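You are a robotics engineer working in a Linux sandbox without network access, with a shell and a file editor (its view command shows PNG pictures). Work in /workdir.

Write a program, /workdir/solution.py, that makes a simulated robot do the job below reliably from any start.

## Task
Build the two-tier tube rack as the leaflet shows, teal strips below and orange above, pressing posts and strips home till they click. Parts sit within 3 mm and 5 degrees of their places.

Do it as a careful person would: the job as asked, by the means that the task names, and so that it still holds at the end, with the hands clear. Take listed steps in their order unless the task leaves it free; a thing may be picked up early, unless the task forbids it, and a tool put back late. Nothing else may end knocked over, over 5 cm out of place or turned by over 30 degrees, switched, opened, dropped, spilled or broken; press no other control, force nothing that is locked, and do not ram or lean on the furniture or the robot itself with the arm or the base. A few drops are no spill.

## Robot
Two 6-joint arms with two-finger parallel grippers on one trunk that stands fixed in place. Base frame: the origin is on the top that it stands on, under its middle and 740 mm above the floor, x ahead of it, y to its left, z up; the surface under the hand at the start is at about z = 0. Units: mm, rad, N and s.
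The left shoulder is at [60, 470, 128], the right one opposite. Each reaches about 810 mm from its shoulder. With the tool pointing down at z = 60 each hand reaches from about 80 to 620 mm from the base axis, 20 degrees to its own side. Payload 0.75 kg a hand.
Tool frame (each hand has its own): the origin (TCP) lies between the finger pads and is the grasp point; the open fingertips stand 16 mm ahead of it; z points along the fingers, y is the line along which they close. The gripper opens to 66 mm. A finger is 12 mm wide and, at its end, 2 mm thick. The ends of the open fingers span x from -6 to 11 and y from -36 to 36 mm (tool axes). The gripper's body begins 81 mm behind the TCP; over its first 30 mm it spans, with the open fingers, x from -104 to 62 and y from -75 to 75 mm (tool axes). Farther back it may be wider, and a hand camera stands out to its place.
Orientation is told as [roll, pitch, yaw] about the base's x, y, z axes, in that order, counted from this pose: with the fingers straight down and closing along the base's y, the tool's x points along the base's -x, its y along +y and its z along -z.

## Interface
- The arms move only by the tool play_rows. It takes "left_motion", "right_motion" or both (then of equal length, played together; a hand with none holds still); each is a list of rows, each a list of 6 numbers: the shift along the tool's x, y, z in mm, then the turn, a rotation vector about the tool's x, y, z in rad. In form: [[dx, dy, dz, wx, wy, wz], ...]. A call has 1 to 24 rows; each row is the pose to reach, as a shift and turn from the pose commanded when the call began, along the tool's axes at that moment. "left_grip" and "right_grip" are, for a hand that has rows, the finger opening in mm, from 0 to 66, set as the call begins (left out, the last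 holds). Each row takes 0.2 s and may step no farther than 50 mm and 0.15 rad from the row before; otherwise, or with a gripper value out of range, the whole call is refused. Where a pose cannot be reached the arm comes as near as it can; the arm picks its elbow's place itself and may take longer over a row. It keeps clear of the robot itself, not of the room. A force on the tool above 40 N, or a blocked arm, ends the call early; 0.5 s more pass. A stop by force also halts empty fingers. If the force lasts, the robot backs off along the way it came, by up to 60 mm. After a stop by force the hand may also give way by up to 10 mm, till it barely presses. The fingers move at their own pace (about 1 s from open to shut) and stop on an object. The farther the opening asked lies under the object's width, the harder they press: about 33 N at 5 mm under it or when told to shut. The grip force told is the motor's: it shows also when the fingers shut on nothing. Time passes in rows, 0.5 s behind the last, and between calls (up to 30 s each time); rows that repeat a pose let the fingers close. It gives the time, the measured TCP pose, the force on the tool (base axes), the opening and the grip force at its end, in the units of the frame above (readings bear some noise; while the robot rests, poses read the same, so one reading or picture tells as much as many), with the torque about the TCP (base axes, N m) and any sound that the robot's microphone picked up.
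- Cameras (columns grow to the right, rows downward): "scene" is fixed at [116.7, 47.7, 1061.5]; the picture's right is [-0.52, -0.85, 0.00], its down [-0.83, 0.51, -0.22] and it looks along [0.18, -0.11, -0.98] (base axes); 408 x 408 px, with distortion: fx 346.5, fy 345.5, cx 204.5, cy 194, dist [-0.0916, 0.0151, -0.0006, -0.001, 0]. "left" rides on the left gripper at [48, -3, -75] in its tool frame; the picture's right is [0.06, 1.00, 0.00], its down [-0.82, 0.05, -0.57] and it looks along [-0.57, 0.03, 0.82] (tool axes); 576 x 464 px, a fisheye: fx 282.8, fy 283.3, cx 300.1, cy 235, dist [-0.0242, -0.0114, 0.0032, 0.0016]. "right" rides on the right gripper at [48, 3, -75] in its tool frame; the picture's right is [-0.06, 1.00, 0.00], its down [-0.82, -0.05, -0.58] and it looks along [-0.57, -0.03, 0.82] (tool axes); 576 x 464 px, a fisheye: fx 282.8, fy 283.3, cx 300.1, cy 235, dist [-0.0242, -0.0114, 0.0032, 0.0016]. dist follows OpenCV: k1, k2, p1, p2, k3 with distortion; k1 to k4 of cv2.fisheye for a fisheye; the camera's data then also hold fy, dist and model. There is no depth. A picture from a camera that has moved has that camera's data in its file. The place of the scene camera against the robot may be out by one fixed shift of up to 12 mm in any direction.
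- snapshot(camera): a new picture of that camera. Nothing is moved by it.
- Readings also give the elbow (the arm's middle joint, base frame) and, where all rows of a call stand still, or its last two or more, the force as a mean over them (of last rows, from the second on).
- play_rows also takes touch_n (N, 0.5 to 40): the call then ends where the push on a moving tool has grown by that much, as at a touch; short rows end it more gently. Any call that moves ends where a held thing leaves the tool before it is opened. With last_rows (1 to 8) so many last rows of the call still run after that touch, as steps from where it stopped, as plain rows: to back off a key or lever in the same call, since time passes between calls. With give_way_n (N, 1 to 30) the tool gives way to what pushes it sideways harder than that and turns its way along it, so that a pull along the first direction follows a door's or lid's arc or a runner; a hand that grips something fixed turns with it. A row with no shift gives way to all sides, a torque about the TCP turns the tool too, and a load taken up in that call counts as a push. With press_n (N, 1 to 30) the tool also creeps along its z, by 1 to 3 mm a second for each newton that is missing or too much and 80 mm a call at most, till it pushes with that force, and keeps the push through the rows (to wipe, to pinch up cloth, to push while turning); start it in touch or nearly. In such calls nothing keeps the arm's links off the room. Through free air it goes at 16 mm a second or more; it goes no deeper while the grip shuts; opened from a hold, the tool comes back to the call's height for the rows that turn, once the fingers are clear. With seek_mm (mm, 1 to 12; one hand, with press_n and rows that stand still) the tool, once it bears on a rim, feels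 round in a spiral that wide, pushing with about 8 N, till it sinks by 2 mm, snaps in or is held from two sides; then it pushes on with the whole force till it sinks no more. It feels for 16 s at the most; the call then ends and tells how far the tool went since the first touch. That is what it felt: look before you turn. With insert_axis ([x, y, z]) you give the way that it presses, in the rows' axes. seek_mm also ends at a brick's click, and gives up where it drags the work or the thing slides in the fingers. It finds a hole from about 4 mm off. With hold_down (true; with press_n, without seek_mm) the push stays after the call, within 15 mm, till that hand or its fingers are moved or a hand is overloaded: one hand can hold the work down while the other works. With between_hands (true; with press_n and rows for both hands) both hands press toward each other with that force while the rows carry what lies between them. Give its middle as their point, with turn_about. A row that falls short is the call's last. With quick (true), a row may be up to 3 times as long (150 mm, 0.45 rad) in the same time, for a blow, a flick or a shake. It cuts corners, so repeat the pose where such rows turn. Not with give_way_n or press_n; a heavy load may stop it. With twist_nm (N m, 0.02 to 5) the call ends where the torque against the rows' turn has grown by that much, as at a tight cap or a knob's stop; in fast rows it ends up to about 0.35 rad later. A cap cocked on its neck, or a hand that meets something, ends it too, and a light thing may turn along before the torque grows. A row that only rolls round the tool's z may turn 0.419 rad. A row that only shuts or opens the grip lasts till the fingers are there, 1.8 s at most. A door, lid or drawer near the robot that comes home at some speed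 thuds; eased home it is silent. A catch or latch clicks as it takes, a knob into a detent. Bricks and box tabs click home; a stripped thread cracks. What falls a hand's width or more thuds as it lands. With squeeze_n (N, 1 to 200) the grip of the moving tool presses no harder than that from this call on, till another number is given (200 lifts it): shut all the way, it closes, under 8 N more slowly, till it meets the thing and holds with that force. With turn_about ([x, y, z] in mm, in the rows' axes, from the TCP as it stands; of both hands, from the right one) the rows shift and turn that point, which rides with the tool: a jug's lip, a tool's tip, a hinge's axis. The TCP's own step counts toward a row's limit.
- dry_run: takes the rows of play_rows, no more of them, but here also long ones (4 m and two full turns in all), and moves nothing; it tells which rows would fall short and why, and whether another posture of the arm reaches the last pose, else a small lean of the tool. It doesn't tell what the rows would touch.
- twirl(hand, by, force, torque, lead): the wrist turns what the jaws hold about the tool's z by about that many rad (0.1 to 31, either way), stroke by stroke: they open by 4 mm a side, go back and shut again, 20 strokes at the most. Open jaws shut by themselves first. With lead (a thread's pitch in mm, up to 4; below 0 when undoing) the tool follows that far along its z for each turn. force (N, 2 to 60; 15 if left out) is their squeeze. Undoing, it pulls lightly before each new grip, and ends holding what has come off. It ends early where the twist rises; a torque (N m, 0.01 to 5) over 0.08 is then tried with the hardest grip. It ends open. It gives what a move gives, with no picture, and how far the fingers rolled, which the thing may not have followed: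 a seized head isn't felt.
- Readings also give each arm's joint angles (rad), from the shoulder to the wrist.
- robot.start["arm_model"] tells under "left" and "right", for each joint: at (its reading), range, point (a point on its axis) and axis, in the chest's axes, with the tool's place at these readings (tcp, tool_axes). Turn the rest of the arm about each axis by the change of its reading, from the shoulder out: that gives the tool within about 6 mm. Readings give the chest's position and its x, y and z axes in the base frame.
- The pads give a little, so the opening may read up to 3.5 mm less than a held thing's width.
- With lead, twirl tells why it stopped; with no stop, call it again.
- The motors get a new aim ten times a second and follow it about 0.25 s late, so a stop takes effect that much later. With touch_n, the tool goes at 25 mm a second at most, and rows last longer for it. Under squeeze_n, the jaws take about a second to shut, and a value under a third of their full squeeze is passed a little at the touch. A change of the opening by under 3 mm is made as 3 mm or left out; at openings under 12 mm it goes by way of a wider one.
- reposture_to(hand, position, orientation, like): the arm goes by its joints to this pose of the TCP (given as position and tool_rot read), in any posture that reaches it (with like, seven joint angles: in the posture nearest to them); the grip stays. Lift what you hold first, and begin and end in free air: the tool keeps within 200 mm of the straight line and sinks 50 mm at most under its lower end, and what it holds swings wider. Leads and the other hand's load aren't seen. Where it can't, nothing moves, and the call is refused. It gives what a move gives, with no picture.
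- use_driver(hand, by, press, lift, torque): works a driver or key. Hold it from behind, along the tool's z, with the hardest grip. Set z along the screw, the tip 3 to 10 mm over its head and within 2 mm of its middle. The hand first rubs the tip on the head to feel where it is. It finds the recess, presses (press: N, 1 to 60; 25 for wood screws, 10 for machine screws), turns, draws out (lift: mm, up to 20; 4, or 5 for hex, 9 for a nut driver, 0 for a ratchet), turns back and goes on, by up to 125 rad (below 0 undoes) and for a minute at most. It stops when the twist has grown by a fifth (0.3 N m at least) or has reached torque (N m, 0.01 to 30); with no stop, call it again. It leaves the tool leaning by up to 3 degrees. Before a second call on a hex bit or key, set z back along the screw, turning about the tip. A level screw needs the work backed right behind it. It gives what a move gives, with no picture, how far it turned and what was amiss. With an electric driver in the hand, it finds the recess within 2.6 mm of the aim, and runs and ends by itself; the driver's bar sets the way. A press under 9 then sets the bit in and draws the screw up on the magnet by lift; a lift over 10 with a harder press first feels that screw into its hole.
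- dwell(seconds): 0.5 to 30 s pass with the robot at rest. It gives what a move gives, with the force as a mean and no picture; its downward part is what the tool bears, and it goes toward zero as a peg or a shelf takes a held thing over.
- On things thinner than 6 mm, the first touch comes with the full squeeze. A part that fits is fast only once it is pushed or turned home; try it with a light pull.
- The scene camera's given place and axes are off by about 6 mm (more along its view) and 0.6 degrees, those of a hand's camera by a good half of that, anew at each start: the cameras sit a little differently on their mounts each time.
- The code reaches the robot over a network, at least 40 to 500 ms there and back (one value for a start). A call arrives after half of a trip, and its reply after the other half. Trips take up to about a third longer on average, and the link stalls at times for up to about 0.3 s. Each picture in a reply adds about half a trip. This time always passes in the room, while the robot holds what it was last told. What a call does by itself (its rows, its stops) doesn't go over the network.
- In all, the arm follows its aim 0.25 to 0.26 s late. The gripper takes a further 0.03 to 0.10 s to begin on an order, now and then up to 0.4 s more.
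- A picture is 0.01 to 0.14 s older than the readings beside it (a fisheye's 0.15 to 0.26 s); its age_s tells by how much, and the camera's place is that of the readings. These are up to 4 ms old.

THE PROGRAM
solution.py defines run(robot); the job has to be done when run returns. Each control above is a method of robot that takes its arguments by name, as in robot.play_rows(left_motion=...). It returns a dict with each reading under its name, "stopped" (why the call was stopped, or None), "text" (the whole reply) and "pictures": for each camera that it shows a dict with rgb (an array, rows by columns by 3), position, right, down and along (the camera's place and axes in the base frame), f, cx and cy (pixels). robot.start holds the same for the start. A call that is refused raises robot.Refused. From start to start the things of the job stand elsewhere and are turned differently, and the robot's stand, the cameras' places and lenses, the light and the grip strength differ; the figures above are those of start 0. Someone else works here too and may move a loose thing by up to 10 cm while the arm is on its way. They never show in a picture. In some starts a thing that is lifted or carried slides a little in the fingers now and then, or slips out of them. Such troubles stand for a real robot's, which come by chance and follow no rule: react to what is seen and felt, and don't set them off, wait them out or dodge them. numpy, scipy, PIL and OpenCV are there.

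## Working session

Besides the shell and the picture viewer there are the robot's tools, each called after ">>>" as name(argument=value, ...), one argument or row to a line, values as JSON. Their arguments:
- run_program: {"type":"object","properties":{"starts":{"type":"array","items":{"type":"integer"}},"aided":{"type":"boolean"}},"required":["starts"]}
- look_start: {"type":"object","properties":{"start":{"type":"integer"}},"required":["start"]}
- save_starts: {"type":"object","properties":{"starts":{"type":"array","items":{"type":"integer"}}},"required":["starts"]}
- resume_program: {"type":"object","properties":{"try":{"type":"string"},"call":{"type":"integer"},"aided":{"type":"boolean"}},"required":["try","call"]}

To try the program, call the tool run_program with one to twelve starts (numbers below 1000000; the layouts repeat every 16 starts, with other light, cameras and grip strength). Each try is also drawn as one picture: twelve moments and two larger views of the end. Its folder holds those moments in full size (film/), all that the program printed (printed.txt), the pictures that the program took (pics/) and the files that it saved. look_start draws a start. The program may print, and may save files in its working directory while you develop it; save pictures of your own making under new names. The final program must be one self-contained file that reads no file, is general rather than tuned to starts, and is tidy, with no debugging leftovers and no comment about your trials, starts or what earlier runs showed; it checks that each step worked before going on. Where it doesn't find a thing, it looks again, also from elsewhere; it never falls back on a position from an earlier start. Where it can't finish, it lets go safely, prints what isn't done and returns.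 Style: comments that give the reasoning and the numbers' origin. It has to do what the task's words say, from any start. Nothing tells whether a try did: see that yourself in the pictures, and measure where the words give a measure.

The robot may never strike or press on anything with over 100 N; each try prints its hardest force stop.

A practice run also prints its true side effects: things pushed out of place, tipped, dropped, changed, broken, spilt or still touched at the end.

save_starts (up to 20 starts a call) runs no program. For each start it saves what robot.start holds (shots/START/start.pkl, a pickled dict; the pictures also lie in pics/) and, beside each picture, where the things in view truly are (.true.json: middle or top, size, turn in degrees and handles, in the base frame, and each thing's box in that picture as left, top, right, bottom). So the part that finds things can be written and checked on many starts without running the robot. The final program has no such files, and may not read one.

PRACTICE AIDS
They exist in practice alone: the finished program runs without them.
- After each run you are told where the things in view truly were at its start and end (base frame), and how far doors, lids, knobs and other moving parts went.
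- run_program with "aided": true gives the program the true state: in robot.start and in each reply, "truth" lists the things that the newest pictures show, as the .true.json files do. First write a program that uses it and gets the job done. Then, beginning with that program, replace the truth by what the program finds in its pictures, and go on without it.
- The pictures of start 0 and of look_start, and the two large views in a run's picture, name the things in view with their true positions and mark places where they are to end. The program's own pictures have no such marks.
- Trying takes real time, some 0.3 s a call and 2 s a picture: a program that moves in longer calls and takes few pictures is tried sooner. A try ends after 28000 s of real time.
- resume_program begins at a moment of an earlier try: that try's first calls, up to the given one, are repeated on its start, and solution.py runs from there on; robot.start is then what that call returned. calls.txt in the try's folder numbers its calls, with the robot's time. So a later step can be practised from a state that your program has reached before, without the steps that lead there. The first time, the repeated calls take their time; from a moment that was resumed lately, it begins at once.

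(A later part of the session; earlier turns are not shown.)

```bash
cd /workdir; cat src/g_world.py
```

```text
# ---------------------------------------------------------------- what stands where

def tier(foot, strip):
    return [("tube", [pose((0, i * POCKET_PITCH, foot + POCKET_FLOOR + TUBE_RADIUS)) for i in range(-2, 3)]),
            (strip, [pose((k * RAIL_X, 0, foot + RAIL_TOP), rot_z(np.pi / 2)) for k in (1, -1)])]


# The leaflet's steps 2 to 7: a kind of part, and its seats in the rack's axes.
STEPS = (tier(PLATE_TOP, "teal strip")
         + [("post", [standing_at(*xy) for xy in grid_of([-RAIL_X, RAIL_X], [-POST_Y, POST_Y])]),
            ("rail", [rail_place(k, UPPER_FOOT) @ inverse(ALONG) for k in (1, -1)])]
         + tier(UPPER_FOOT, "orange strip"))
COUNT = {kind: sum(len(seats) for other, seats in STEPS if other == kind) for kind in PIECES}

# Where each hand looks down at first: x, y (towards its own side) and its heading; together they cover the table.
OVERVIEWS = [(350, -30, -1.0), (370, 80, -1.57), (370, 330, -1.57), (170, 230, 0), (350, 230, 0), (540, 230, 0)]
BY_THE_WALL = [(520, 440, 0), (400, 470, 1.57), (250, 440, 0)]


class Failed(Exception):
    """A step that cannot be done."""


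class World:
    """The arms, the rack with what is built in, and the loose parts; and the ways to look at them."""

    def __init__(self, robot):
        self.calibration = Calibration()
        self.arms = [Arm(robot, side, self.calibration) for side in SIGN]
        self.rng = np.random.default_rng(1)
        self.loose, self.built = [], []
        self.fixed = self.wood = None
        self.busy = None
        self.lost = None        # where a part was last before it went missing
        for arm in self.arms:
            arm.find_fingers(arm.lens)
            arm.take_command()

    # ------------------------------------------------------------ room

    def relief(self, without=None):
        heights, rack = self.fixed.copy(), self.calibration.rack
        # Wood is as high as a cradle's ribs, except for the floor between them under a cradled tube. Any other
        # raised tube lies on something, perhaps unseen, that the fingers must not take along.
        floor = np.zeros_like(heights)
        for thing in self.loose:
            if self.cradled(thing):
                paint(floor, *apply(thing.place, [(-30, 0, 0), (30, 0, 0)]), 26)
                for x in (-68, 68):
                    paint(heights, *apply(upright(thing.kind, thing.place), [(x, -20, 5), (x, 20, 5)]), 8)
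            elif thing.kind == "tube" and thing.place[2, 3] > 12:
                paint(heights, *thing.line() - 4.5 * Z, 12)
        heights = np.maximum(heights, self.wood * np.where(floor > 0, 9, 28)).astype(np.float32)
        for y in np.linspace(-84, 84, 9):
            paint(heights, *apply(rack, [(-102, y, PLATE_TOP), (102, y, PLATE_TOP)]), 20)
        for k in (1, -1):
            paint_thing(heights, "rail", rack @ rail_place(k, PLATE_TOP) @ inverse(ALONG))
        for part in self.built:
            paint_thing(heights, part.kind, rack @ part.place)
        for thing in self.loose:
            if thing is not without:
                paint_thing(heights, thing.kind, thing.place)
        return Relief(heights)

    def cradled(self, thing):
        """Whether it is a tube at a cradle's height (22 mm), level, with wood beside it."""
        beside = cells_of(apply(upright(thing.kind, thing.place), grid_of([-40, 0, 40], np.arange(-120, 121, 15), [0])))
        return (thing.kind == "tube" and thing.place[2, 3] > 16 and abs(thing.place[2, 0]) < 0.04
                and self.wood[tuple(beside.T)].sum() > 5)

    def carried(self, arm):
        """The points of the hand and of what it holds, in tool axes."""
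        points = hand_points(arm.opening)
        if arm.load:
            line = arm.load.line(25) - 6 * arm.true_pose()[2, :3] * (arm.load.kind in RODS)
            points = np.r_[points, line]
        return points

    def resting(self, arm):
        """Beside its own shoulder, out of the other arm's way and above everything."""
        k = SIGN[arm.side]
        return arm.joints(pose((215, 440 * k, 330), rot_z(-0.2 * k) @ DOWN))

    def call_up(self, arm):
        """One arm works at a time; the other rests."""
        if self.busy not in (None, arm):
            self.travel(self.busy, self.resting(self.busy))
        self.busy = arm

    def travel(self, arm, goal, **options):
        if self.fixed is None:
            return arm.swing(goal, **options)
        return arm.follow(way_to(arm, goal, self.relief(), self.carried(arm)), **options)

    # ------------------------------------------------------------ looking

    def overview(self, arm, target, heading, distance):
        """A picture from above a spot, leaning outward no more than the arm's length requires."""
        target = np.r_[target[:2], 0.0]
        outward = unit((target - arm.shoulder) * [1, 1, 0])
        for lean in np.arange(0, 1.0, 0.06):
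            R = rot_vec(lean * np.cross(outward, Z)) @ rot_z(heading) @ rot_y(-0.05) @ DOWN
            q = arm.joints(pose(target - R @ (distance * unit([-0.17, 0, 1]) + arm.mount[:3, 3]), R))
            if arm.slack(q) > 0:
                self.call_up(arm)
                self.travel(arm, q, hold=1, grip=None if arm.load else 66)
                return [arm.snapshot()]
        return []

    def look(self, arm, points, near=None, distance=220):
        """A picture that shows the points, taken with the joints close to `near`, so that their errors are alike."""
        self.call_up(arm)
        opening = arm.opening if arm.load else 66
        carried = self.carried(arm) if arm.load else hand_points(opening)
        q = vantage(arm, points, arm.q if near is None else near, self.relief(), carried, opening, self.rng, distance)
        if q is not None:
            self.travel(arm, q, hold=1, grip=None if arm.load else opening)
        return arm.snapshot()

    def rack_bodies(self, place=None):
        """The rack as it is built so far. Rods mirror the rack around them, so they only count as hiding it."""
        place = self.calibration.rack if place is None else place
        solid, rods = list(BASE), []
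        for part in self.built:
            pieces = [(shape, part.place @ T) for shape, T in SLEEVES.get(part.kind, part.pieces)]
            (rods if part.kind in RODS else solid).extend(pieces)
        return [Body(solid, place), Body(rods, place, traced=False)]

    def scenery(self, without=None):
        """The rack and the loose parts, as bodies that only hide a part or lie behind it."""
        return [Body(body.pieces, body.place, traced=False) for body in self.rack_bodies() + self.loose if body is not without]

    def sight_rack(self, shot, others=(), least=50):
        """Measures the camera against the rack, and other bodies with it. False if the rack is not there."""
        arm, bodies = shot.arm, self.rack_bodies() + list(others)
        if arm.load:
            bodies.append(Body(arm.load.pieces, inverse(arm.mount) @ arm.load.place, carried=True, traced=False))
        shot.locate()
        camera, cov = align(shot, shot.camera, self.calibration.camera_cov(arm, shot.q, True), bodies, shot.mask, 3)
        say("    rack", bodies[0].seen, round(bodies[0].support, 2), round(bodies[0].firmness, 2), step_to(shot.camera, camera)[:3])
        if bodies[0].seen < least or bodies[0].support < 0.45 or bodies[0].firmness < 0.3:
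            return False
        self.calibration.learn(arm, shot.q, camera, cov[:6, :6])
        shot.locate()
        return True

    def find_rack(self, shots):
        """Searches whole pictures for the rack. It looks the same when turned by half, so the nearer turn is kept."""
        for shot in shots:
            for place in find_plates(PlanView(shot, 15))[:2]:
                if place[:3, 0] @ self.calibration.rack[:3, 0] < 0:
                    place = place @ pose(rotation=rot_z(np.pi))
                bodies = self.rack_bodies(place)
                bodies[0].cov = spread(12, 12, 0, 0, 0, 0.06)
                align(shot, shot.camera, shot.cov, bodies, shot.mask, 3)
                if bodies[0].seen > 250 and bodies[0].support > 0.6:
                    self.calibration.set_rack(bodies[0].place, (25, 25, 0.1))
                    return self.sight_rack(shot)
        return False

    def balance_white(self, arm, shots):
        """The plate is white, which shows the camera's colour cast."""
        spots = apply(self.calibration.rack, grid_of(np.linspace(-70, 70, 8), np.linspace(-80, 80, 8), [PLATE_TOP]))
        colours = np.log(8 + np.concatenate(
            [shot.colours(shot.pixels(apply(inverse(shot.camera), spots))[None])[0, shot.shows(spots)] for shot in shots]))
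        colours = colours[colours.max(1) < 5.5]      # not burnt out
        if len(colours):
            arm.white = np.median(colours[:, [0, 2]] - colours[:, [1]], axis=0)

    def sweep(self, arm, jitter=0.0):
        k = SIGN[arm.side]
        views = np.array(OVERVIEWS + (BY_THE_WALL if k < 0 else []))
        views += jitter * self.rng.uniform(-1, 1, views.shape) * [40, 40, 0.5]
        return [shot for x, y, heading in views for shot in self.overview(arm, (x, k * y), k * heading, 400)]

    def survey(self):
        """Finds the rack, calibrates both arms on it, and lists the loose parts."""
        for arm in self.arms:
            arm.swing(self.resting(arm))
        shots, found = [], False
        for arm in self.arms:
            mine = self.sweep(arm)
            found = found or self.find_rack(mine)
            if not found:
                mine = self.sweep(arm, 1.0)
                if not self.find_rack(mine):
                    raise Failed("the rack's base is not to be seen")
                found = True
            close = self.look_around(self.calibration.rack[:3, 3], 290, arm)
            for shot in mine[:1] + close + mine[1:]:
                self.calibration.travelled(arm.side, 600)
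                self.sight_rack(shot)
            self.calibration.travelled(arm.side, 2000)
            for shot in mine + close:
                shot.locate()
            self.balance_white(arm, mine + close)
            shots += mine
        for shot in shots:
            shot.locate()
        self.fixed, self.wood = furniture([PlanView(shot, 0) for shot in shots])
        beside = GROUND[(self.fixed > 500) & (np.abs(GROUND[..., 0] - 250) < 100)][:, 1]
        self.arms[1].wall = shoulder_of("right")[1] - beside.max(initial=GROUND[0, 0, 1])
        self.loose = self.list_things(shots, list(PIECES))

    def look_around(self, spot, distance=380, arm=None):
        """Two pictures from above a spot, so turned that what the fingers hide in one shows in the other."""
        arm = arm or min(self.arms, key=lambda arm: np.linalg.norm(arm.shoulder - spot))
        heading = np.arctan2(*(spot - arm.shoulder)[1::-1]) + self.rng.uniform(-0.3, 0.3)
        return [shot for turn in (0.9, -0.9) for shot in self.overview(arm, spot, heading + turn, distance)]

    def relocate_rack(self):
        """The rack is not where it was: looks for it near there, then all over."""
        spot = self.calibration.rack[:3, 3]
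        if not (self.find_rack(self.look_around(spot)) or any(self.find_rack(self.sweep(arm, 1.0)) for arm in self.arms)):
            raise Failed("the rack is not to be seen")

    def stock(self, kind):
        return [thing for thing in self.loose if thing.kind == kind]

    def search(self, kind, needed):
        """Looks around where a part went missing; while too few are known, all over the table from new viewpoints."""
        if self.lost is not None:
            self.loose += self.list_things(self.look_around(self.lost), [kind])
            self.lost = None
        for arm in 2 * sorted(self.arms, key=lambda arm: arm is not self.busy):
            if len(self.stock(kind)) < needed:
                self.loose += self.list_things(self.sweep(arm, 1.0), [kind])
        if not self.stock(kind):
            raise Failed(f"no {kind} is to be found")

    def list_things(self, shots, kinds):
        """The loose parts of these kinds in the pictures, apart from those already known."""
        bars = [kind for kind in kinds if kind != "post" or len(kinds) == 1]     # a post lies only after a fall
        found = [bar for shot in shots for bar in find_bars(PlanView(shot, 12), bars)]
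        found += find_post_tops(shots) if "post" in kinds else []
        rack = self.calibration.rack
        known = self.loose + [Thing(part.kind, rack @ part.place) for part in self.built] + [
            Thing("rail", rack @ rail_place(k, PLATE_TOP) @ inverse(ALONG)) for k in (1, -1)]
        things, tried = [], []
        for score, kind, place in sorted(found, key=lambda f: -f[0]):
            thing = Thing(kind, place)
            taken = [other for other in known + things
                     if other.kind == kind or other.kind == "tube" and kind == "post" and not thing.standing]
            if (any(thing.overlaps(other, 16) for other in taken) or score < LEAST_SCORE[kind]
                    or any(thing.overlaps(other, 5) for other in tried if other.kind == kind)
                    or self.fixed[tuple(cells_of(place[:3, 3]))] > 60):
                continue
            tried.append(Thing(kind, place))
            # A rail's pockets may face either way.
            options = [Thing(kind, place @ pose(rotation=rot_z(turn)), thing.doubt(1.3))
                       for turn in ((0, np.pi) if kind == "rail" else (0,))]
            thing = max(options, key=lambda option: option.fit(shots))
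            thing.score = score + thing.support
            say("  candidate", kind, round(score, 2), round(thing.support, 2), thing.place[:3, 3].round())
            if thing.support > LEAST_SUPPORT[kind] and not any(thing.overlaps(other, 10) for other in taken):
                things.append(thing)
        things.sort(key=lambda thing: -thing.score)
        missing = {kind: COUNT[kind] - sum(other.kind == kind for other in self.loose + self.built) for kind in kinds}
        return [thing for kind in kinds for thing in [t for t in things if t.kind == kind][:missing[kind]]]


LEAST_SCORE = {"tube": 0.4, "post": 0.45, "teal strip": 0.33, "orange strip": 0.33, "rail": 0.33}
LEAST_SUPPORT = {"tube": 0.55, "post": 0.45, "teal strip": 0.35, "orange strip": 0.35, "rail": 0.55}


def say(*words):
    with np.printoptions(precision=1, suppress=True, linewidth=200):
        print(*words)
```

```bash
cd /workdir; cat src/h_job.py; cat dev/trace.py dev/build.py dev/env.py dev/a5.py
```

```text
# ---------------------------------------------------------------- the job

# How far above its seat a part first meets its pins, socket or posts; the points of it that must find them; and
# the pitch at which to search for them, about as much as their tapers catch.
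ENTRY = {"post": 20.0, "rail": POST_FOOT + POST_LENGTH - UPPER_FOOT, "teal strip": 9.0, "orange strip": 9.0}
KEY = {"post": POST_LENGTH / 2, "rail": POST_Y, "teal strip": PIN_Y, "orange strip": PIN_Y}
SEARCH_PITCH = {"post": 2.0, "rail": 1.4, "teal strip": 1.0, "orange strip": 1.0}
SPIRAL = np.array([np.sqrt(max(i - 1, 0)) * 0.65 * pointing(2.4 * i, np.pi / 2) for i in range(12)])
FINGERTIPS = [(3.3, 0, TIP)]


def hold_doubt(hold, shifts, turns):
    """The covariance of a held part's pose, from shifts and from turns about the pads: each one sigma, in tool axes."""
    lever = hold[:3, 3] - [3.3, 0, 10]
    steps = [np.r_[shift, 0, 0, 0] for shift in shifts] + [np.r_[np.cross(turn, lever), turn] for turn in turns]
    steps = np.array(steps) @ np.kron(np.eye(2), hold[:3, :3])
    return steps.T @ steps


class Job(World):

    # ------------------------------------------------------------ choosing

    def choose(self, kind, seats):
        """The next move. All seats are shared out among the parts first, so that none is left with a bad match."""
        rack, relief, things = self.calibration.rack, self.relief(), self.stock(kind)
        ends = [holds(self.arms, kind, rack @ seat, relief) for seat in seats]
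        starts = [holds(self.arms, kind, thing.place, self.relief(thing)) for thing in things]
        plans = [[Plan(thing, start, end, seat) for end, seat in zip(ends, seats)] for thing, start in zip(things, starts)]
        costs = np.array([[min(plan.cost, 40) - 5 * self.in_the_way(plan.thing) for plan in row] for row in plans])
        pairs = list(zip(*linear_sum_assignment(costs)))
        if kind == "post":      # the far ones first: the hand leans over the near sockets to reach them
            i, j = max(pairs, key=lambda p: np.linalg.norm((rack @ seats[p[1]])[:3, 3] - plans[p[0]][p[1]].arm.shoulder))
        else:
            i, j = min(pairs, key=lambda p: costs[p])
        plan = plans[i][j]
        say(kind, costs.min(1), plan.arm.side, plan.thing.place[:3, 3], "cost", round(plan.cost, 1), "seat", plan.seat[:3, 3], "grasp", *plan.grasp[:3, 2:].T)
        if plan.cost > 9:
            plan = min([plan] + self.relays(plan.thing, starts[i], ends[j]), key=lambda plan: plan.cost)
            say("  relay", plan.seat is None, round(plan.cost, 1), plan.arm.side, plan.target[:3, 3])
        if not np.isfinite(plan.cost):
            raise Failed(f"a {kind} is out of reach")
        return plan

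    def in_the_way(self, thing):
        """Whether it lies on something else, or on the rack."""
        on_rack = (np.abs(apply(inverse(self.calibration.rack), thing.line(5))[:, :2]) < [122, 104]).all(1).any()
        return on_rack or (thing.kind == "tube" and thing.place[2, 3] > 9 and not self.cradled(thing))

    def relays(self, thing, starts, ends):
        """Moves to a free spot of the table, from where another grasp or the other arm can take it to its seat."""
        relief, plans = self.relief(thing), []
        footprint = grid_of(np.linspace(-0.5, 0.5, 17) * thing.length, [-12, 12], [0])
        for x, y, turn in grid_of(np.arange(130, 560, 35), np.arange(-280, 281, 40), np.radians([0, 45, 90, 135])):
            place = pose((x, y, TUBE_RADIUS * (thing.kind in RODS)), rot_z(turn))
            if thing.kind != "post" and relief.depths(apply(place, footprint) * [1, 1, 0])[2] == 0:
                between = holds(self.arms, thing.kind, place, relief)
                plans.append(Plan(thing, starts, between))
                plans[-1].cost += Plan(Thing(thing.kind, place), between, ends).cost + 3
        return plans

    # ------------------------------------------------------------ taking

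    def refit(self, thing, shot, cov):
        """Fits a loose part against the camera as the readings place it, so that the arm's errors cancel."""
        trial = Thing(thing.kind, upright(thing.kind, thing.place), cov)
        align(shot, shot.camera, np.zeros((6, 6)), [trial] + self.scenery(thing), shot.mask, 3)
        say("    refit", trial.seen, round(trial.support, 2), round(trial.firmness, 2), trial.place[:3, 3] - thing.place[:3, 3], trial.place[:3, 3],
            np.degrees(trial.place[2, :2]))
        if trial.seen < 12 or trial.support < LEAST_SUPPORT[thing.kind]:
            self.loose.remove(thing)
            self.lost = thing.place[:3, 3]
            raise Setback(f"a {thing.kind} is no longer where it was")
        thing.place = trial.place

    def take(self, plan):
        """Measures the part from afar and from close by, grips it and lifts it. Gives the plan as it was carried out."""
        arm, thing, kind = plan.arm, plan.thing, plan.thing.kind
        near = arm.joints(plan.source @ plan.grasp)
        if thing.standing:
            self.refit(thing, self.look(arm, thing.place[:3, 3] + np.outer([45, 65], Z), near, 140), spread(1.2, 5, 5, 0, 0, 0))
        else:
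            self.refit(thing, self.look(arm, thing.line(5), near, 200), spread(5, 5, 4, 0.02, 0.03, 0.03))
        relief = self.relief(thing)
        plan = Plan(thing, holds([arm], kind, thing.place, relief), plan.ends, plan.seat)
        thing.misses = thing.misses + 3 * (GRASPS[kind][0][:, :3, 2] @ plan.grasp[:3, 2] > 0.99)
        if not np.isfinite(plan.cost):
            raise Setback("out of this arm's reach")
        turn = inverse(upright(kind, thing.place)) @ plan.source
        above = shifted(plan.source @ plan.grasp, 28 * Z)
        # Wide open, the fingers hide the least; but they may not have the room.
        roomy = relief.depths(apply(above, hand_points(66)))[1] == 0
        self.travel(arm, arm.joints(above), hold=2, grip=66 if roomy else OPENING[kind] + 12)
        self.refit(thing, arm.snapshot(), spread(1.2, 1.5, 1.5, 0, 0, 0) if thing.standing else spread(1.5, 1.5, 1, 0.008, 0.008, 0.008))

        plan.source = upright(kind, thing.place) @ turn
        tool, strip = plan.source @ plan.grasp, "strip" in kind
        over = shifted(tool, (10 if strip else 18) * Z)
        arm.line(over, grip=OPENING[kind], hold=3)
        arm.settle(over, FINGERTIPS, [1.1, 1.1, 4] if strip else [2, 2, 5], 4)
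        arm.line(shifted(tool, -2.0 * strip * Z), pace=8, hold=1, free=not strip)
        arm.settle(shifted(tool, -0.8 * strip * Z), FINGERTIPS, [2.2, 2.2, 1.8 if strip else 1.0], 3)
        miss = apply(arm.true_pose(), FINGERTIPS[0]) - apply(tool, FINGERTIPS[0])
        say("    at grasp", miss, arm.force, arm.opening)
        if np.abs(miss).max() > 3.2:
            raise Setback("the fingers did not get down beside the part")
        arm.grip(0, 3)
        say("    closed", arm.opening, arm.reply[arm.side + "_grip_force"], apply(arm.true_pose(), FINGERTIPS[0]) - apply(tool, FINGERTIPS[0]))
        if abs(arm.opening + 0.7 - WIDTH[kind]) > 2:      # the pads give about 0.7 mm
            arm.grip(OPENING[kind] + 8)
            raise Setback("the fingers did not close on the part")

        # Closing centres the part between the fingers and turns it into their plane.
        hold = inverse(arm.true_pose()) @ plan.source
        along, across = unit(hold[:3, 0] * [1, 0, 1]), Y * np.sign(hold[1, 1])
        hold = pose(hold[:3, 3] * [1, 0, 1], np.column_stack([along, across, np.cross(along, across)]))
        self.loose.remove(thing)
        doubt = hold_doubt(hold, np.diag([1.4, 0.3, 1.3]), [0.02 * along, 0.015 * Y, 0.006 * np.cross(along, Y)])
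        arm.load = Thing(kind, hold, doubt, held=True)
        arm.load.misses, arm.load.source = thing.misses, plan.source
        return plan

    def lift(self, arm, by=LIFT):
        arm.follow([raised(arm, arm.q, h) for h in np.linspace(0, by, int(by / 15) + 2)[1:]])

    def release(self, arm):
        kind, arm.load = arm.load.kind, None
        arm.grip(OPENING[kind] + (6 if "strip" in kind else -2), 2)
        self.lift(arm)

    def set_down(self, arm, place):
        """Puts the held part at a place off the rack."""
        load = arm.load
        self.travel(arm, arm.joints(shifted(place @ inverse(load.place), 32 * Z)), hold=1)
        self.sight_load(arm, arm.snapshot())
        tool = place @ inverse(load.place)
        arm.settle(shifted(tool, 28 * Z), load.line(), [1.2, 1.2, 4], 4)
        arm.line(shifted(tool, 4 * Z), pace=8, free=False)
        arm.sink(place[:3, 3], 9)
        self.loose.append(Thing(load.kind, upright(load.kind, arm.true_pose() @ load.place)))
        self.loose[-1].misses = load.misses
        self.release(arm)

    # ------------------------------------------------------------ placing

    def sight_load(self, arm, shot):
        """Fits the held part. It may have slid, mostly downward, and turned between the pads; so a wide search
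        is made as well, and counts if it explains clearly more edges."""
        load, down = arm.load, -arm.true_pose()[2, :3] * [1, 0, 1]
        creep = hold_doubt(load.place, [0.2 * X, 0.2 * Z], [0.003 * Y])
        slide = hold_doubt(load.place, [5 * down, 4 * X, 2 * Z], [0.06 * Y])
        fits = [Body(load.pieces, inverse(arm.mount) @ load.place, load.cov + more, carried=True) for more in (creep, slide)]
        for body in fits:
            body.cov = align(shot, shot.camera, np.zeros((6, 6)), [body] + self.scenery(), shot.mask, 3)[1][6:12, 6:12]
        slid = fits[1].support > 0.5 and fits[1].evidence > 1.1 * fits[0].evidence + 3
        say("    load", "SLID" * int(slid), *[(b.seen, round(b.support, 2), round(b.evidence), step_to(load.place, arm.mount @ b.place) * [1, 1, 1, 57, 57, 57]) for b in fits])
        load.place, load.cov = arm.mount @ fits[int(slid)].place, fits[int(slid)].cov

    def sight_both(self, arm):
        """A close picture of the held part over its seat. The hand hides most of the rack, but the rest is near."""
        shot = arm.snapshot()
        self.sight_rack(shot, least=20)
        self.sight_load(arm, shot)

    def tool_for(self, arm, place):
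        """The tool's pose with the held part at a place in the rack's axes."""
        return self.calibration.rack @ place @ inverse(arm.load.place)

    def off_seat(self, arm, target, points):
        """How far these points of the held part are from their places, in the rack's axes."""
        return apply(inverse(self.calibration.rack) @ arm.true_pose() @ arm.load.place, points) - apply(target, points)

    def hover(self, arm, target, height):
        """A wide look at the rack, for it may have been moved, and then a close one from over the seat."""
        kind, above = arm.load.kind, shifted(target, height * Z)
        top = 30 if kind == "post" else target[2, 3]
        marks = grid_of([-RAIL_X, RAIL_X], np.linspace(-POST_Y, POST_Y, 5), [top])
        for attempt, doubt in enumerate((2, 8, 2, 8)):
            if attempt == 2:
                self.relocate_rack()
            self.calibration.loosen_rack((doubt, doubt, doubt / 130))
            shot = self.look(arm, apply(self.calibration.rack, marks), arm.joints(self.tool_for(arm, above)), 200)
            if self.sight_rack(shot):
                break
        else:
            raise Setback("the rack does not show from over the seat")
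        self.sight_load(arm, shot)
        if min(arm.slack(arm.joints(self.tool_for(arm, place))) for place in (target, above)) < -0.08:
            raise Setback("the seat is out of reach with the part held like this")
        if kind not in RODS:    # these would hide the very rail that they are to meet: step aside, towards the arm
            above = shifted(above, 28 * X * np.sign(apply(inverse(self.calibration.rack), arm.shoulder)[0] - target[0, 3]))
        self.travel(arm, arm.joints(self.tool_for(arm, above)), hold=1)
        self.sight_both(arm)

    def push_on(self, arm, target):
        """Tries the part on its pins, socket or posts in a spiral of light touches, and presses it home once it sinks."""
        kind, entry = arm.load.kind, ENTRY[arm.load.kind]
        keys = np.outer([1] if kind == "post" else [1, -1], KEY[kind] * X)
        self.hover(arm, target, entry + 16)
        point = apply(self.calibration.rack @ target, keys).mean(0)
        # The shoulder lowers the part along an arc, which is to pass through the aim where the part enters.
        arc = arm.rates(point + entry * Z)[:, 1]
        arm.clicked = False
        for offset in SPIRAL * SEARCH_PITCH[kind]:
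            def over():
                return shifted(self.tool_for(arm, shifted(target, offset + (entry - 1) * Z)), 6 * arc / arc[2])

            arm.line(over(), pace=12, hold=1)
            self.sight_both(arm)
            arm.settle(over(), apply(arm.load.place, keys), [0.8, 0.8, 2.5], 5)
            say("    over", offset, *self.off_seat(arm, target, keys))
            arm.sink(point, entry + 14)
            height = self.off_seat(arm, target, keys)[:, 2].mean()
            say("      down", *self.off_seat(arm, target, keys), arm.force)
            # On the rim, a part is as high as its entry; with one end only on a pin or post, half as high.
            if height < (0.7 if "strip" in kind else 0.45) * entry and self.press_home(arm, target, keys):
                return True
            self.lift(arm, max(entry + 5 - self.off_seat(arm, target, keys)[:, 2].min(), 4))
            self.calibration.loosen_rack((0.7, 0.7, 0.005))
            arm.load.cov = arm.load.cov + hold_doubt(arm.load.place, [0.5 * Z], [0.015 * Y])
        return False

    def press_home(self, arm, target, keys):
        """Presses harder till it clicks; push fits take up to 30 N. A rail has no click, and only has to be down."""
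        clicks = arm.load.kind != "rail"
        rest, point = arm.q, apply(self.calibration.rack @ target, keys).mean(0)
        for force in range(8, 37 if clicks else 17, 4):
            arm.press(rest, point, [force - 2, force, force])
            off = self.off_seat(arm, target, keys).mean(0)
            say("      press", force, *self.off_seat(arm, target, keys), arm.force, arm.clicked)
            if arm.clicked or np.linalg.norm(arm.force) > 33 or np.abs(off).max() > 10:     # the last: it gives way
                break
        arm.press(rest, point, np.linspace(force, 0, 4)[1:])
        say("      eased", *self.off_seat(arm, target, keys), arm.force, arm.clicked, arm.opening)
        return arm.clicked if clicks else abs(off[2]) < 4.5

    def lay_tube(self, arm, target):
        """A tube has under 1 mm to spare at each end. So one end is dipped into its pocket and slid to the back wall."""
        self.hover(arm, target, 28)

        def dipped(k, angle, out, up):
            end = target[:3, 3] + k * TUBE_LENGTH / 2 * X
            return self.tool_for(arm, pose(end + k * out * X + up * Z, rot_y(k * angle)) @ pose(-end) @ target)

        # First the end that the camera sees, if the arm allows.
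        seen = -np.sign((target @ inverse(arm.load.place))[0, 0])
        first = max((seen, -seen), key=lambda k: min(arm.slack(arm.joints(dipped(k, 0.08, 0, 18))), 0.03))
        ends, pads = np.outer([1, -1], TUBE_LENGTH / 2 * X), -(arm.load.place[:3, 3] @ arm.load.place[:3, 0]) * X
        for k in (first, -first):
            arm.line(dipped(k, 0.08, -6, 18), hold=1)
            arm.settle(dipped(k, 0.08, -6, 18), arm.load.line(), [2, 1.8, 4], 3)
            for place in (dipped(k, 0.08, -6, 2.5), dipped(k, 0.08, 3, 2.5), dipped(k, 0.0, 2.5, 2)):
                arm.line(place, pace=5, free=False)
                say("    tube", k, *self.off_seat(arm, target, ends), arm.force)
            arm.sink(apply(self.calibration.rack @ target, pads), 10)
            say("    tube down", round(self.off_seat(arm, target, pads)[2], 1), pads[0].round(), *self.off_seat(arm, target, ends), arm.force)
            # With an end on top of a wall, its middle would stay 6.5 mm too high.
            if self.off_seat(arm, target, pads)[2] < 4:
                return True
            self.lift(arm, 18)
        return False

    def inspect(self, arm, kind, seat):
        """Looks at a part that has no click to vouch for it. An end that has missed lies 13 mm or more too high."""
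        for _ in range(2):
            self.calibration.loosen_rack((2, 2, 0.015))
            rack = self.calibration.rack
            part = Thing(kind, rack @ seat, spread(2, 2, 5, 0.02, 0.05, 0.02))
            shot = self.look(arm, part.line(5))
            self.sight_rack(shot, [part])
            off = apply(inverse(rack), part.line()) - Thing(kind, seat).line()
            say("    check", part.seen, round(part.support, 2), *off)
            if off[:, 2].max() < 7.5 and part.support > 0.4:
                return
        self.loose.append(part)
        raise Setback(f"a {kind} is not in its seat")

    def deliver(self, plan):
        arm, kind = plan.arm, plan.thing.kind
        target = inverse(self.calibration.rack) @ plan.target
        for _ in range(2):
            if (self.lay_tube if kind == "tube" else self.push_on)(arm, target):
                self.release(arm)
                if kind in ("tube", "rail"):
                    self.inspect(arm, kind, plan.seat)
                return
            self.lift(arm, 25)
        raise Setback(f"a {kind} does not go in")

    # ------------------------------------------------------------ step by step

    def recover(self):
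        """Gets the hands free, and what they hold back to where it was taken."""
        for arm in sorted(self.arms, key=lambda arm: arm is not self.busy):
            if arm.load and arm.opening < 5:
                self.lost, arm.load = (arm.true_pose() @ arm.load.place)[:3, 3], None
            if arm is self.busy:
                self.lift(arm)
            if arm.load:
                self.call_up(arm)
                self.set_down(arm, arm.load.source)

    def fill(self, kind, seats):
        """One step of the leaflet."""
        seats, trouble = list(seats), None
        for _ in range(2 * len(seats) + 8):
            try:
                if trouble:
                    self.recover()
                    trouble = None
                self.search(kind, len(seats))
                plan = self.take(self.choose(kind, seats))
                self.lift(plan.arm)
                if plan.seat is None:
                    self.set_down(plan.arm, plan.target)
                    continue
                self.deliver(plan)
                self.built.append(Thing(kind, plan.seat))
                seats = [seat for seat in seats if seat is not plan.seat]
                if not seats:
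                    return
            except Setback as setback:
                say("SETBACK", setback)
                trouble = setback
        raise Failed(f"a {kind} could not be put in ({trouble})")

    def build(self, first=0):
        for number, (kind, seats) in list(enumerate(STEPS))[first:]:
            self.checkpoint(number)
            self.fill(kind, seats)
        self.checkpoint(len(STEPS))

    def checkpoint(self, number):
        pass

    def withdraw(self):
        """Leaves the hands empty and clear of everything."""
        for _ in range(3):
            try:
                if any(arm.load for arm in self.arms):
                    self.recover()
                if self.busy:
                    self.travel(self.busy, self.resting(self.busy), grip=66)
                return
            except Setback as setback:
                print(f"Held up while withdrawing: {setback}.")

    def missing(self):
        counts = {kind: COUNT[kind] - sum(part.kind == kind for part in self.built) for kind in COUNT}
        return ", ".join(f"{count} x {kind}" for kind, count in counts.items() if count)


def run(robot):
    job = Job(robot)
    try:
        job.survey()
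        job.build()
        print("The rack is built.")
    except (Failed, Setback, robot.Refused) as reason:
        say("FAILED", reason)
        print(f"Not done: {reason}. Not built in: {job.missing()}.")
    job.withdraw()


# ---- development only: record all calls, keep checkpoints, draw the fits
import pickle as _pickle, os as _os, time as _time
class _Recorder:
    def __init__(s,robot):
        s._r=robot; s._f=open('log.pkl','wb'); s.Refused=robot.Refused; s.start=robot.start; s.n=0; s._save('start',{},robot.start)
    def _save(s,name,kw,r):
        r=dict(r)
        if r.get('pictures'): r['pictures']={k:dict(v,rgb=cv2.imencode('.png',np.asarray(v['rgb']))[1]) for k,v in r['pictures'].items()}
        _pickle.dump((name,kw,r),s._f); s._f.flush()
    def __getattr__(s,name):
        def call(**kw):
            r=getattr(s._r,name)(**kw); s.n+=1; s._save(name,kw,r)
            if r.get('stopped') or 'out of reach' in r.get('text',''): say('  #STOP',r.get('stopped'),[l for l in r['text'].split('\n') if 'reach' in l or 'stop' in l])
            return r
        return call
_dbg=open('debug.txt','w',buffering=1)
_rec=None
def say(*words):
    with np.printoptions(precision=1, suppress=True, linewidth=250, legacy='1.25'):
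        print(_rec.n,*words,file=_dbg)
class _P(_pickle.Pickler):
    def persistent_id(s,o):
        if o is _rec: return 'robot'
        if isinstance(o,type) and globals().get(o.__name__) is o: return o.__name__
class _U(_pickle.Unpickler):
    def persistent_load(s,n): return _rec if n=='robot' else globals()[n]
def _checkpoint(job,number):
    say('checkpoint',number,'cpu',round(_time.process_time()))
    with open(f'state{number}.pkl','wb') as f: _P(f,2).dump((job,_rec.n))
    if number==_LAST: raise StopIteration
Job.checkpoint=_checkpoint
_align=align
def align(picture,camera,camera_cov,bodies,mask=None,searches=2):
    cam,cov=_align(picture,camera,camera_cov,bodies,mask,searches)
    if _rec.n>58 and searches==3:
        im=cv2.resize(np.clip(picture.rgb/255,0,1)**0.75*255,None,fx=1.5,fy=1.5,interpolation=cv2.INTER_CUBIC).clip(0,255).astype('uint8')
        e=visible_edges(picture,cam,bodies,mask)
        if len(e['uv']):
            w,o=edge_peaks(edge_strength(picture,e,5)); t,tr=nearest_peaks(w,o,np.zeros(len(w)),1.0)
            for u,a,q in zip(e['uv'],e['across'],tr):
                c=(u+0.5)*1.5-0.5; d=a[::-1]*[1,-1]*1.5
                cv2.line(im,tuple(((c-d)*16).astype(int).tolist()),tuple(((c+d)*16).astype(int).tolist()),(0,255,0) if q>0.25 else (255,0,0),1,cv2.LINE_AA,4)
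        _k=[0]
        while _os.path.exists(f'fit{_rec.n:04d}_{_k[0]}.jpg'): _k[0]+=1
        cv2.imwrite(f'fit{_rec.n:04d}_{_k[0]}.jpg',im[...,::-1],[cv2.IMWRITE_JPEG_QUALITY,88])
    return cam,cov
_run=run
def run(robot):
    global _rec
    cv2.setNumThreads(1)
    _rec=_Recorder(robot)
    try:
        if _RESUME and not robot.start.get('clock')==0:
            job,_rec.n=_U(open(f'/workdir/runs/{_RESUME[0]}/state{_RESUME[1]}.pkl','rb')).load()
            job.build(_RESUME[1]); job.withdraw()
        else: _run(_rec)
    except StopIteration: pass
    except Failed as e: say('FAILED',e)
    except Exception:
        import traceback; say('CRASH',traceback.format_exc()); raise
    import resource; say('end cpu',round(_time.process_time()),'MB',resource.getrusage(resource.RUSAGE_SELF).ru_maxrss//1000)
import sys,glob,argparse
# python3 dev/build.py [--final] [--last STEP] [--resume RUN STEP] [extra files] -> solution.py
a=argparse.ArgumentParser(); a.add_argument('extra',nargs='*'); a.add_argument('--last',type=int,default=99); a.add_argument('--resume',nargs=2); a.add_argument('--final',action='store_true'); a=a.parse_args()
s=''.join(open(p).read() for p in sorted(glob.glob('/workdir/src/*.py'))+a.extra)
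if not a.final:
    s+=open('/workdir/dev/trace.py').read()+f"_LAST={a.last}\n_RESUME={(a.resume[0],int(a.resume[1])) if a.resume else None}\n"
open('/workdir/solution.py','w').write(s); compile(s,'solution.py','exec')
import glob,pickle,sys,json,time
for _f in sorted(glob.glob('/workdir/src/*.py')): exec(compile(open(_f).read(),_f,'exec'))
np.set_printoptions(precision=2,suppress=True,linewidth=170)
exec(open('/workdir/dev/drawing.py').read())
def load_log(run):
    L=[]
    with open(run+'/log.pkl','rb') as f:
        while True:
            try: L.append(pickle.load(f))
            except Exception: break
    return L
def unpack(p):
    p=dict(p); p['rgb']=cv2.imdecode(p['rgb'],1); return p
class _U(pickle.Unpickler):
    def persistent_load(s,n): return None if n=='robot' else globals()[n]
def load_state(run,k): return _U(open(f'/workdir/runs/{run}/state{k}.pkl','rb')).load()[0]
exec(open('/workdir/dev/env.py').read())
L=load_log('runs/'+sys.argv[1]); a,b=map(int,sys.argv[2:4])
for i in range(a,min(b+1,len(L))):
    n,kw,r=L[i]; s='left' if 'left_motion' in kw or 'left' in (kw.get('camera'),kw.get('hand')) else 'right'
    if n=='snapshot': print(i,'snap'); continue
    print(i,n[:4],s[0],len(kw.get(s+'_motion',[])),np.round(r.get(s+'_position')).astype(int),np.array(r[s+'_joint angles'])[[0,1,3,4,5,6]],np.round(r.get(s+'_ft_force')).astype(int),r.get(s+'_grip_width'),(r['stopped'] or '')[8:70],[l[:60] for l in r['text'].split('\n') if 'heard' in l or 'leant' in l or 'touch' in l or 'reach' in l])
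```

```bash
cd /workdir; for s in 7 8; do echo == $s; grep -n "SETBACK\|STOP\|FAILED\|checkpoint" runs/016_start$s/debug.txt | cut -c1-220; tail -12 runs/016_start$s/debug.txt | cut -c1-200; done
```

```text
== 7
68:41 checkpoint 0 cpu 23
161:183 checkpoint 1 cpu 28
214:251 checkpoint 2 cpu 30
350:422 checkpoint 3 cpu 35
381:461 SETBACK a rail is no longer where it was
409:500 checkpoint 4 cpu 38
465:582 SETBACK a tube does not go in
523:671   #STOP None ["right hand out of reach, approached as far as the arm can: row 7 (row 7: the arm would meet the robot's body; short by 12.0 mm and 0.0 rad)"]
525:674   #STOP None ["right hand out of reach, approached as far as the arm can: row 1 (row 1: the arm would meet the robot's body; short by 23.0 mm and 0.017 rad)"]
526:676   #STOP None ["right hand out of reach, approached as far as the arm can: row 1 (row 1: the arm would meet the robot's body; short by 11.0 mm and 0.0 rad)"]
527:678   #STOP None ["right hand out of reach, approached as far as the arm can: row 1 (row 1: the arm would meet the robot's body; short by 17.0 mm and 0.017 rad)"]
528:680   #STOP None ["right hand out of reach, approached as far as the arm can: row 1 (row 1: the arm would meet the robot's body; short by 14.0 mm and 0.017 rad)"]
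529:682   #STOP None ["right hand out of reach, approached as far as the arm can: row 1 (row 1: the arm would meet the robot's body; short by 21.0 mm and 0.017 rad)"]
530:684   #STOP None ["right hand out of reach, approached as far as the arm can: row 1 (row 1: the arm would meet the robot's body; short by 7.0 mm and 0.017 rad)"]
531:686   #STOP None ["right hand out of reach, approached as far as the arm can: row 1 (row 1: the arm would meet the robot's body; short by 17.0 mm and 0.017 rad)"]
532:688   #STOP None ["right hand out of reach, approached as far as the arm can: row 1 (row 1: the arm would meet the robot's body; short by 17.0 mm and 0.017 rad)"]
533:690   #STOP None ["right hand out of reach, approached as far as the arm can: row 1 (row 1: the arm would meet the robot's body; short by 18.0 mm and 0.035 rad)"]
535:691 SETBACK the fingers did not get down beside the part
538:697   #STOP None ["right hand out of reach, approached as far as the arm can: row 13 (row 13: the arm would meet the robot's body; short by 28.0 mm and 0.0 rad)"]
540:700   #STOP None ["right hand out of reach, approached as far as the arm can: row 1 (row 1: the arm would meet the robot's body; short by 24.0 mm and 0.017 rad)"]
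541:702   #STOP None ["right hand out of reach, approached as far as the arm can: row 1 (row 1: the arm would meet the robot's body; short by 20.0 mm and 0.017 rad)"]
542:704   #STOP None ["right hand out of reach, approached as far as the arm can: row 1 (row 1: the arm would meet the robot's body; short by 16.0 mm and 0.017 rad)"]
543:706   #STOP None ["right hand out of reach, approached as far as the arm can: row 1 (row 1: the arm would meet the robot's body; short by 17.0 mm and 0.017 rad)"]
544:708   #STOP None ["right hand out of reach, approached as far as the arm can: row 1 (row 1: the arm would meet the robot's body; short by 18.0 mm and 0.017 rad)"]
545:710   #STOP None ["right hand out of reach, approached as far as the arm can: row 1 (row 1: the arm would meet the robot's body; short by 8.0 mm and 0.017 rad)"]
546:712   #STOP None ["right hand out of reach, approached as far as the arm can: row 1 (row 1: the arm would meet the robot's body; short by 22.0 mm and 0.017 rad)"]
547:714   #STOP None ["right hand out of reach, approached as far as the arm can: row 1 (row 1: the arm would meet the robot's body; short by 19.0 mm and 0.017 rad)"]
548:716   #STOP None ["right hand out of reach, approached as far as the arm can: row 1 (row 1: the arm would meet the robot's body; short by 20.0 mm and 0.017 rad)"]
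550:717 SETBACK the fingers did not get down beside the part
553:722   #STOP None ["right hand out of reach, approached as far as the arm can: row 10 (row 10: the arm would meet the robot's body; short by 26.0 mm and 0.0 rad)"]
555:725   #STOP None ["right hand out of reach, approached as far as the arm can: row 1 (row 1: the arm would meet the robot's body; short by 21.0 mm and 0.017 rad)"]
556:727   #STOP None ["right hand out of reach, approached as far as the arm can: row 1 (row 1: the arm would meet the robot's body; short by 7.0 mm and 0.0 rad)"]
557:729   #STOP None ["right hand out of reach, approached as far as the arm can: row 1 (row 1: the arm would meet the robot's body; short by 16.0 mm and 0.017 rad)"]
558:731   #STOP None ["right hand out of reach, approached as far as the arm can: row 1 (row 1: the arm would meet the robot's body; short by 14.0 mm and 0.017 rad)"]
559:733   #STOP None ["right hand out of reach, approached as far as the arm can: row 1 (row 1: the arm would meet the robot's body; short by 14.0 mm and 0.017 rad)"]
560:735   #STOP None ["right hand out of reach, approached as far as the arm can: row 1 (row 1: the arm would meet the robot's body; short by 5.0 mm and 0.0 rad)"]
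561:737   #STOP None ["right hand out of reach, approached as far as the arm can: row 1 (row 1: the arm would meet the robot's body; short by 18.0 mm and 0.035 rad)"]
562:739   #STOP None ["right hand out of reach, approached as far as the arm can: row 1 (row 1: the arm would meet the robot's body; short by 17.0 mm and 0.035 rad)"]
563:741   #STOP None ["right hand out of reach, approached as far as the arm can: row 1 (row 1: the arm would meet the robot's body; short by 15.0 mm and 0.035 rad)"]
565:742 SETBACK the fingers did not get down beside the part
568:746   #STOP None ["right hand out of reach, approached as far as the arm can: row 10 (row 10: the arm would meet the robot's body; short by 9.0 mm and 0.0 rad)"]
570:749   #STOP None ["right hand out of reach, approached as far as the arm can: row 1 (row 1: the arm would meet the robot's body; short by 22.0 mm and 0.017 rad)"]
571:751   #STOP None ["right hand out of reach, approached as far as the arm can: row 1 (row 1: the arm would meet the robot's body; short by 11.0 mm and 0.017 rad)"]
572:753   #STOP None ["right hand out of reach, approached as far as the arm can: row 1 (row 1: the arm would meet the robot's body; short by 15.0 mm and 0.017 rad)"]
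573:755   #STOP None ["right hand out of reach, approached as far as the arm can: row 1 (row 1: the arm would meet the robot's body; short by 15.0 mm and 0.017 rad)"]
574:757   #STOP None ["right hand out of reach, approached as far as the arm can: row 1 (row 1: the arm would meet the robot's body; short by 23.0 mm and 0.035 rad)"]
575:759   #STOP None ["right hand out of reach, approached as far as the arm can: row 1 (row 1: the arm would meet the robot's body; short by 7.0 mm and 0.017 rad)"]
576:761   #STOP None ["right hand out of reach, approached as far as the arm can: row 1 (row 1: the arm would meet the robot's body; short by 18.0 mm and 0.035 rad)"]
577:763   #STOP None ["right hand out of reach, approached as far as the arm can: row 1 (row 1: the arm would meet the robot's body; short by 17.0 mm and 0.035 rad)"]
578:765   #STOP None ["right hand out of reach, approached as far as the arm can: row 1 (row 1: the arm would meet the robot's body; short by 16.0 mm and 0.035 rad)"]
580:766 SETBACK the fingers did not get down beside the part
583:771   #STOP None ["right hand out of reach, approached as far as the arm can: row 10 (row 10: the arm would meet the robot's body; short by 6.0 mm and 0.0 rad)"]
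585:774   #STOP None ["right hand out of reach, approached as far as the arm can: row 1 (row 1: the arm would meet the robot's body; short by 22.0 mm and 0.017 rad)"]
586:776   #STOP None ["right hand out of reach, approached as far as the arm can: row 1 (row 1: the arm would meet the robot's body; short by 4.0 mm and 0.0 rad)"]
587:778   #STOP None ["right hand out of reach, approached as far as the arm can: row 1 (row 1: the arm would meet the robot's body; short by 18.0 mm and 0.017 rad)"]
588:780   #STOP None ["right hand out of reach, approached as far as the arm can: row 1 (row 1: the arm would meet the robot's body; short by 17.0 mm and 0.017 rad)"]
589:782   #STOP None ["right hand out of reach, approached as far as the arm can: row 1 (row 1: the arm would meet the robot's body; short by 27.0 mm and 0.017 rad)"]
590:784   #STOP None ["right hand out of reach, approached as far as the arm can: row 1 (row 1: the arm would meet the robot's body; short by 12.0 mm and 0.017 rad)"]
591:784 FAILED it found no way there; nothing moved
767 tube [4.8] right [ 189.8 -455.4    7.7] cost 4.8 seat [  0.   56.  135.6] grasp [-0.2  0.  -1. ] [25.3  0.  10.9]
770     refit 105 0.58 0.54 [-2.1 -0.2 -2.6] [ 187.7 -455.6    5.1] [ 0.9 -0. ]
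771   #STOP None ["right hand out of reach, approached as far as the arm can: row 10 (row 10: the arm would meet the robot's body; short by 6.0 mm and 0.0 rad)"]
773     refit 80 0.91 0.73 [ 0.8 -0.4 -0. ] [ 188.5 -456.     5.1] [ 0.8 -0. ]
774   #STOP None ["right hand out of reach, approached as far as the arm can: row 1 (row 1: the arm would meet the robot's body; short by 22.0 mm and 0.017 rad)"]
776   #STOP None ["right hand out of reach, approached as far as the arm can: row 1 (row 1: the arm would meet the robot's body; short by 4.0 mm and 0.0 rad)"]
778   #STOP None ["right hand out of reach, approached as far as the arm can: row 1 (row 1: the arm would meet the robot's body; short by 18.0 mm and 0.017 rad)"]
780   #STOP None ["right hand out of reach, approached as far as the arm can: row 1 (row 1: the arm would meet the robot's body; short by 17.0 mm and 0.017 rad)"]
782   #STOP None ["right hand out of reach, approached as far as the arm can: row 1 (row 1: the arm would meet the robot's body; short by 27.0 mm and 0.017 rad)"]
784   #STOP None ["right hand out of reach, approached as far as the arm can: row 1 (row 1: the arm would meet the robot's body; short by 12.0 mm and 0.017 rad)"]
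784 FAILED it found no way there; nothing moved
785 end cpu 46 MB 257
== 8
86:41 checkpoint 0 cpu 25
113:82 SETBACK a tube is no longer where it was
152:137 SETBACK a tube does not go in
193:201 SETBACK a tube does not go in
202:221   #STOP stopped in row 3 (right hand): the held thing left the tool; the commanded pose is now the measured one ['stopped in row 3 (right hand): the held thing left the tool; the commanded pose is now the measure
203:221 SETBACK stopped in row 3 (right hand): the held thing left the tool; the commanded pose is now the measured one
225:253 SETBACK a tube is no longer where it was
230:262 SETBACK a tube is no longer where it was
235:271 SETBACK a tube is no longer where it was
306:374 checkpoint 1 cpu 42
356:446 checkpoint 2 cpu 44
464:591 checkpoint 3 cpu 48
624:794 checkpoint 4 cpu 53
662:848   #STOP None ["right hand out of reach, approached as far as the arm can: row 10 (row 10: the arm would meet the robot's body; short by 20.0 mm and 0.0 rad)"]
663:848 FAILED it found no way there; nothing moved
837     tube -1.0 [-0.5  0.9  1.6] [-1.2 -0.2 18.4] [-10.8 -13.7  -4.2]
838     tube -1.0 [0.5 0.9 1.6] [ 0.5 -0.3  2.2] [11.8 14.3  2.8]
839         sink 1.2 3.5 7.7
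840         sink 0.2 3.5 10.7
840     tube down 0.5 3.0 [0.6 1.6 0.8] [ 0.6 -0.1  0.1] [ 6.9  8.5 10.7]
844     rack 507 0.75 0.73 [ 0.4 -0.2  0.7]
844     check 116 0.77 [-0.5 -0.  -0.7] [-0.5  0.9 -0.9]
844 tube [1.5 2.5 2. ] right [ 195.2 -418.6    7.5] cost 2.0 seat [  0.    0.  135.6] grasp [-0.3  0.  -0.9] [ 7.3  0.  10.4]
846     refit 104 0.63 0.59 [-0.3  0.1 -1.4] [ 194.9 -418.5    6.1] [-0.2  0. ]
848   #STOP None ["right hand out of reach, approached as far as the arm can: row 10 (row 10: the arm would meet the robot's body; short by 20.0 mm and 0.0 rad)"]
848 FAILED it found no way there; nothing moved
849 end cpu 56 MB 258
```

```bash
cd /workdir; ls runs/016_start7 | grep -v fit | head -30
```

```text
calls.txt
debug.txt
film
film.png
log.pkl
pics
printed.txt
solution.py
state0.pkl
state1.pkl
state2.pkl
state3.pkl
state4.pkl
```

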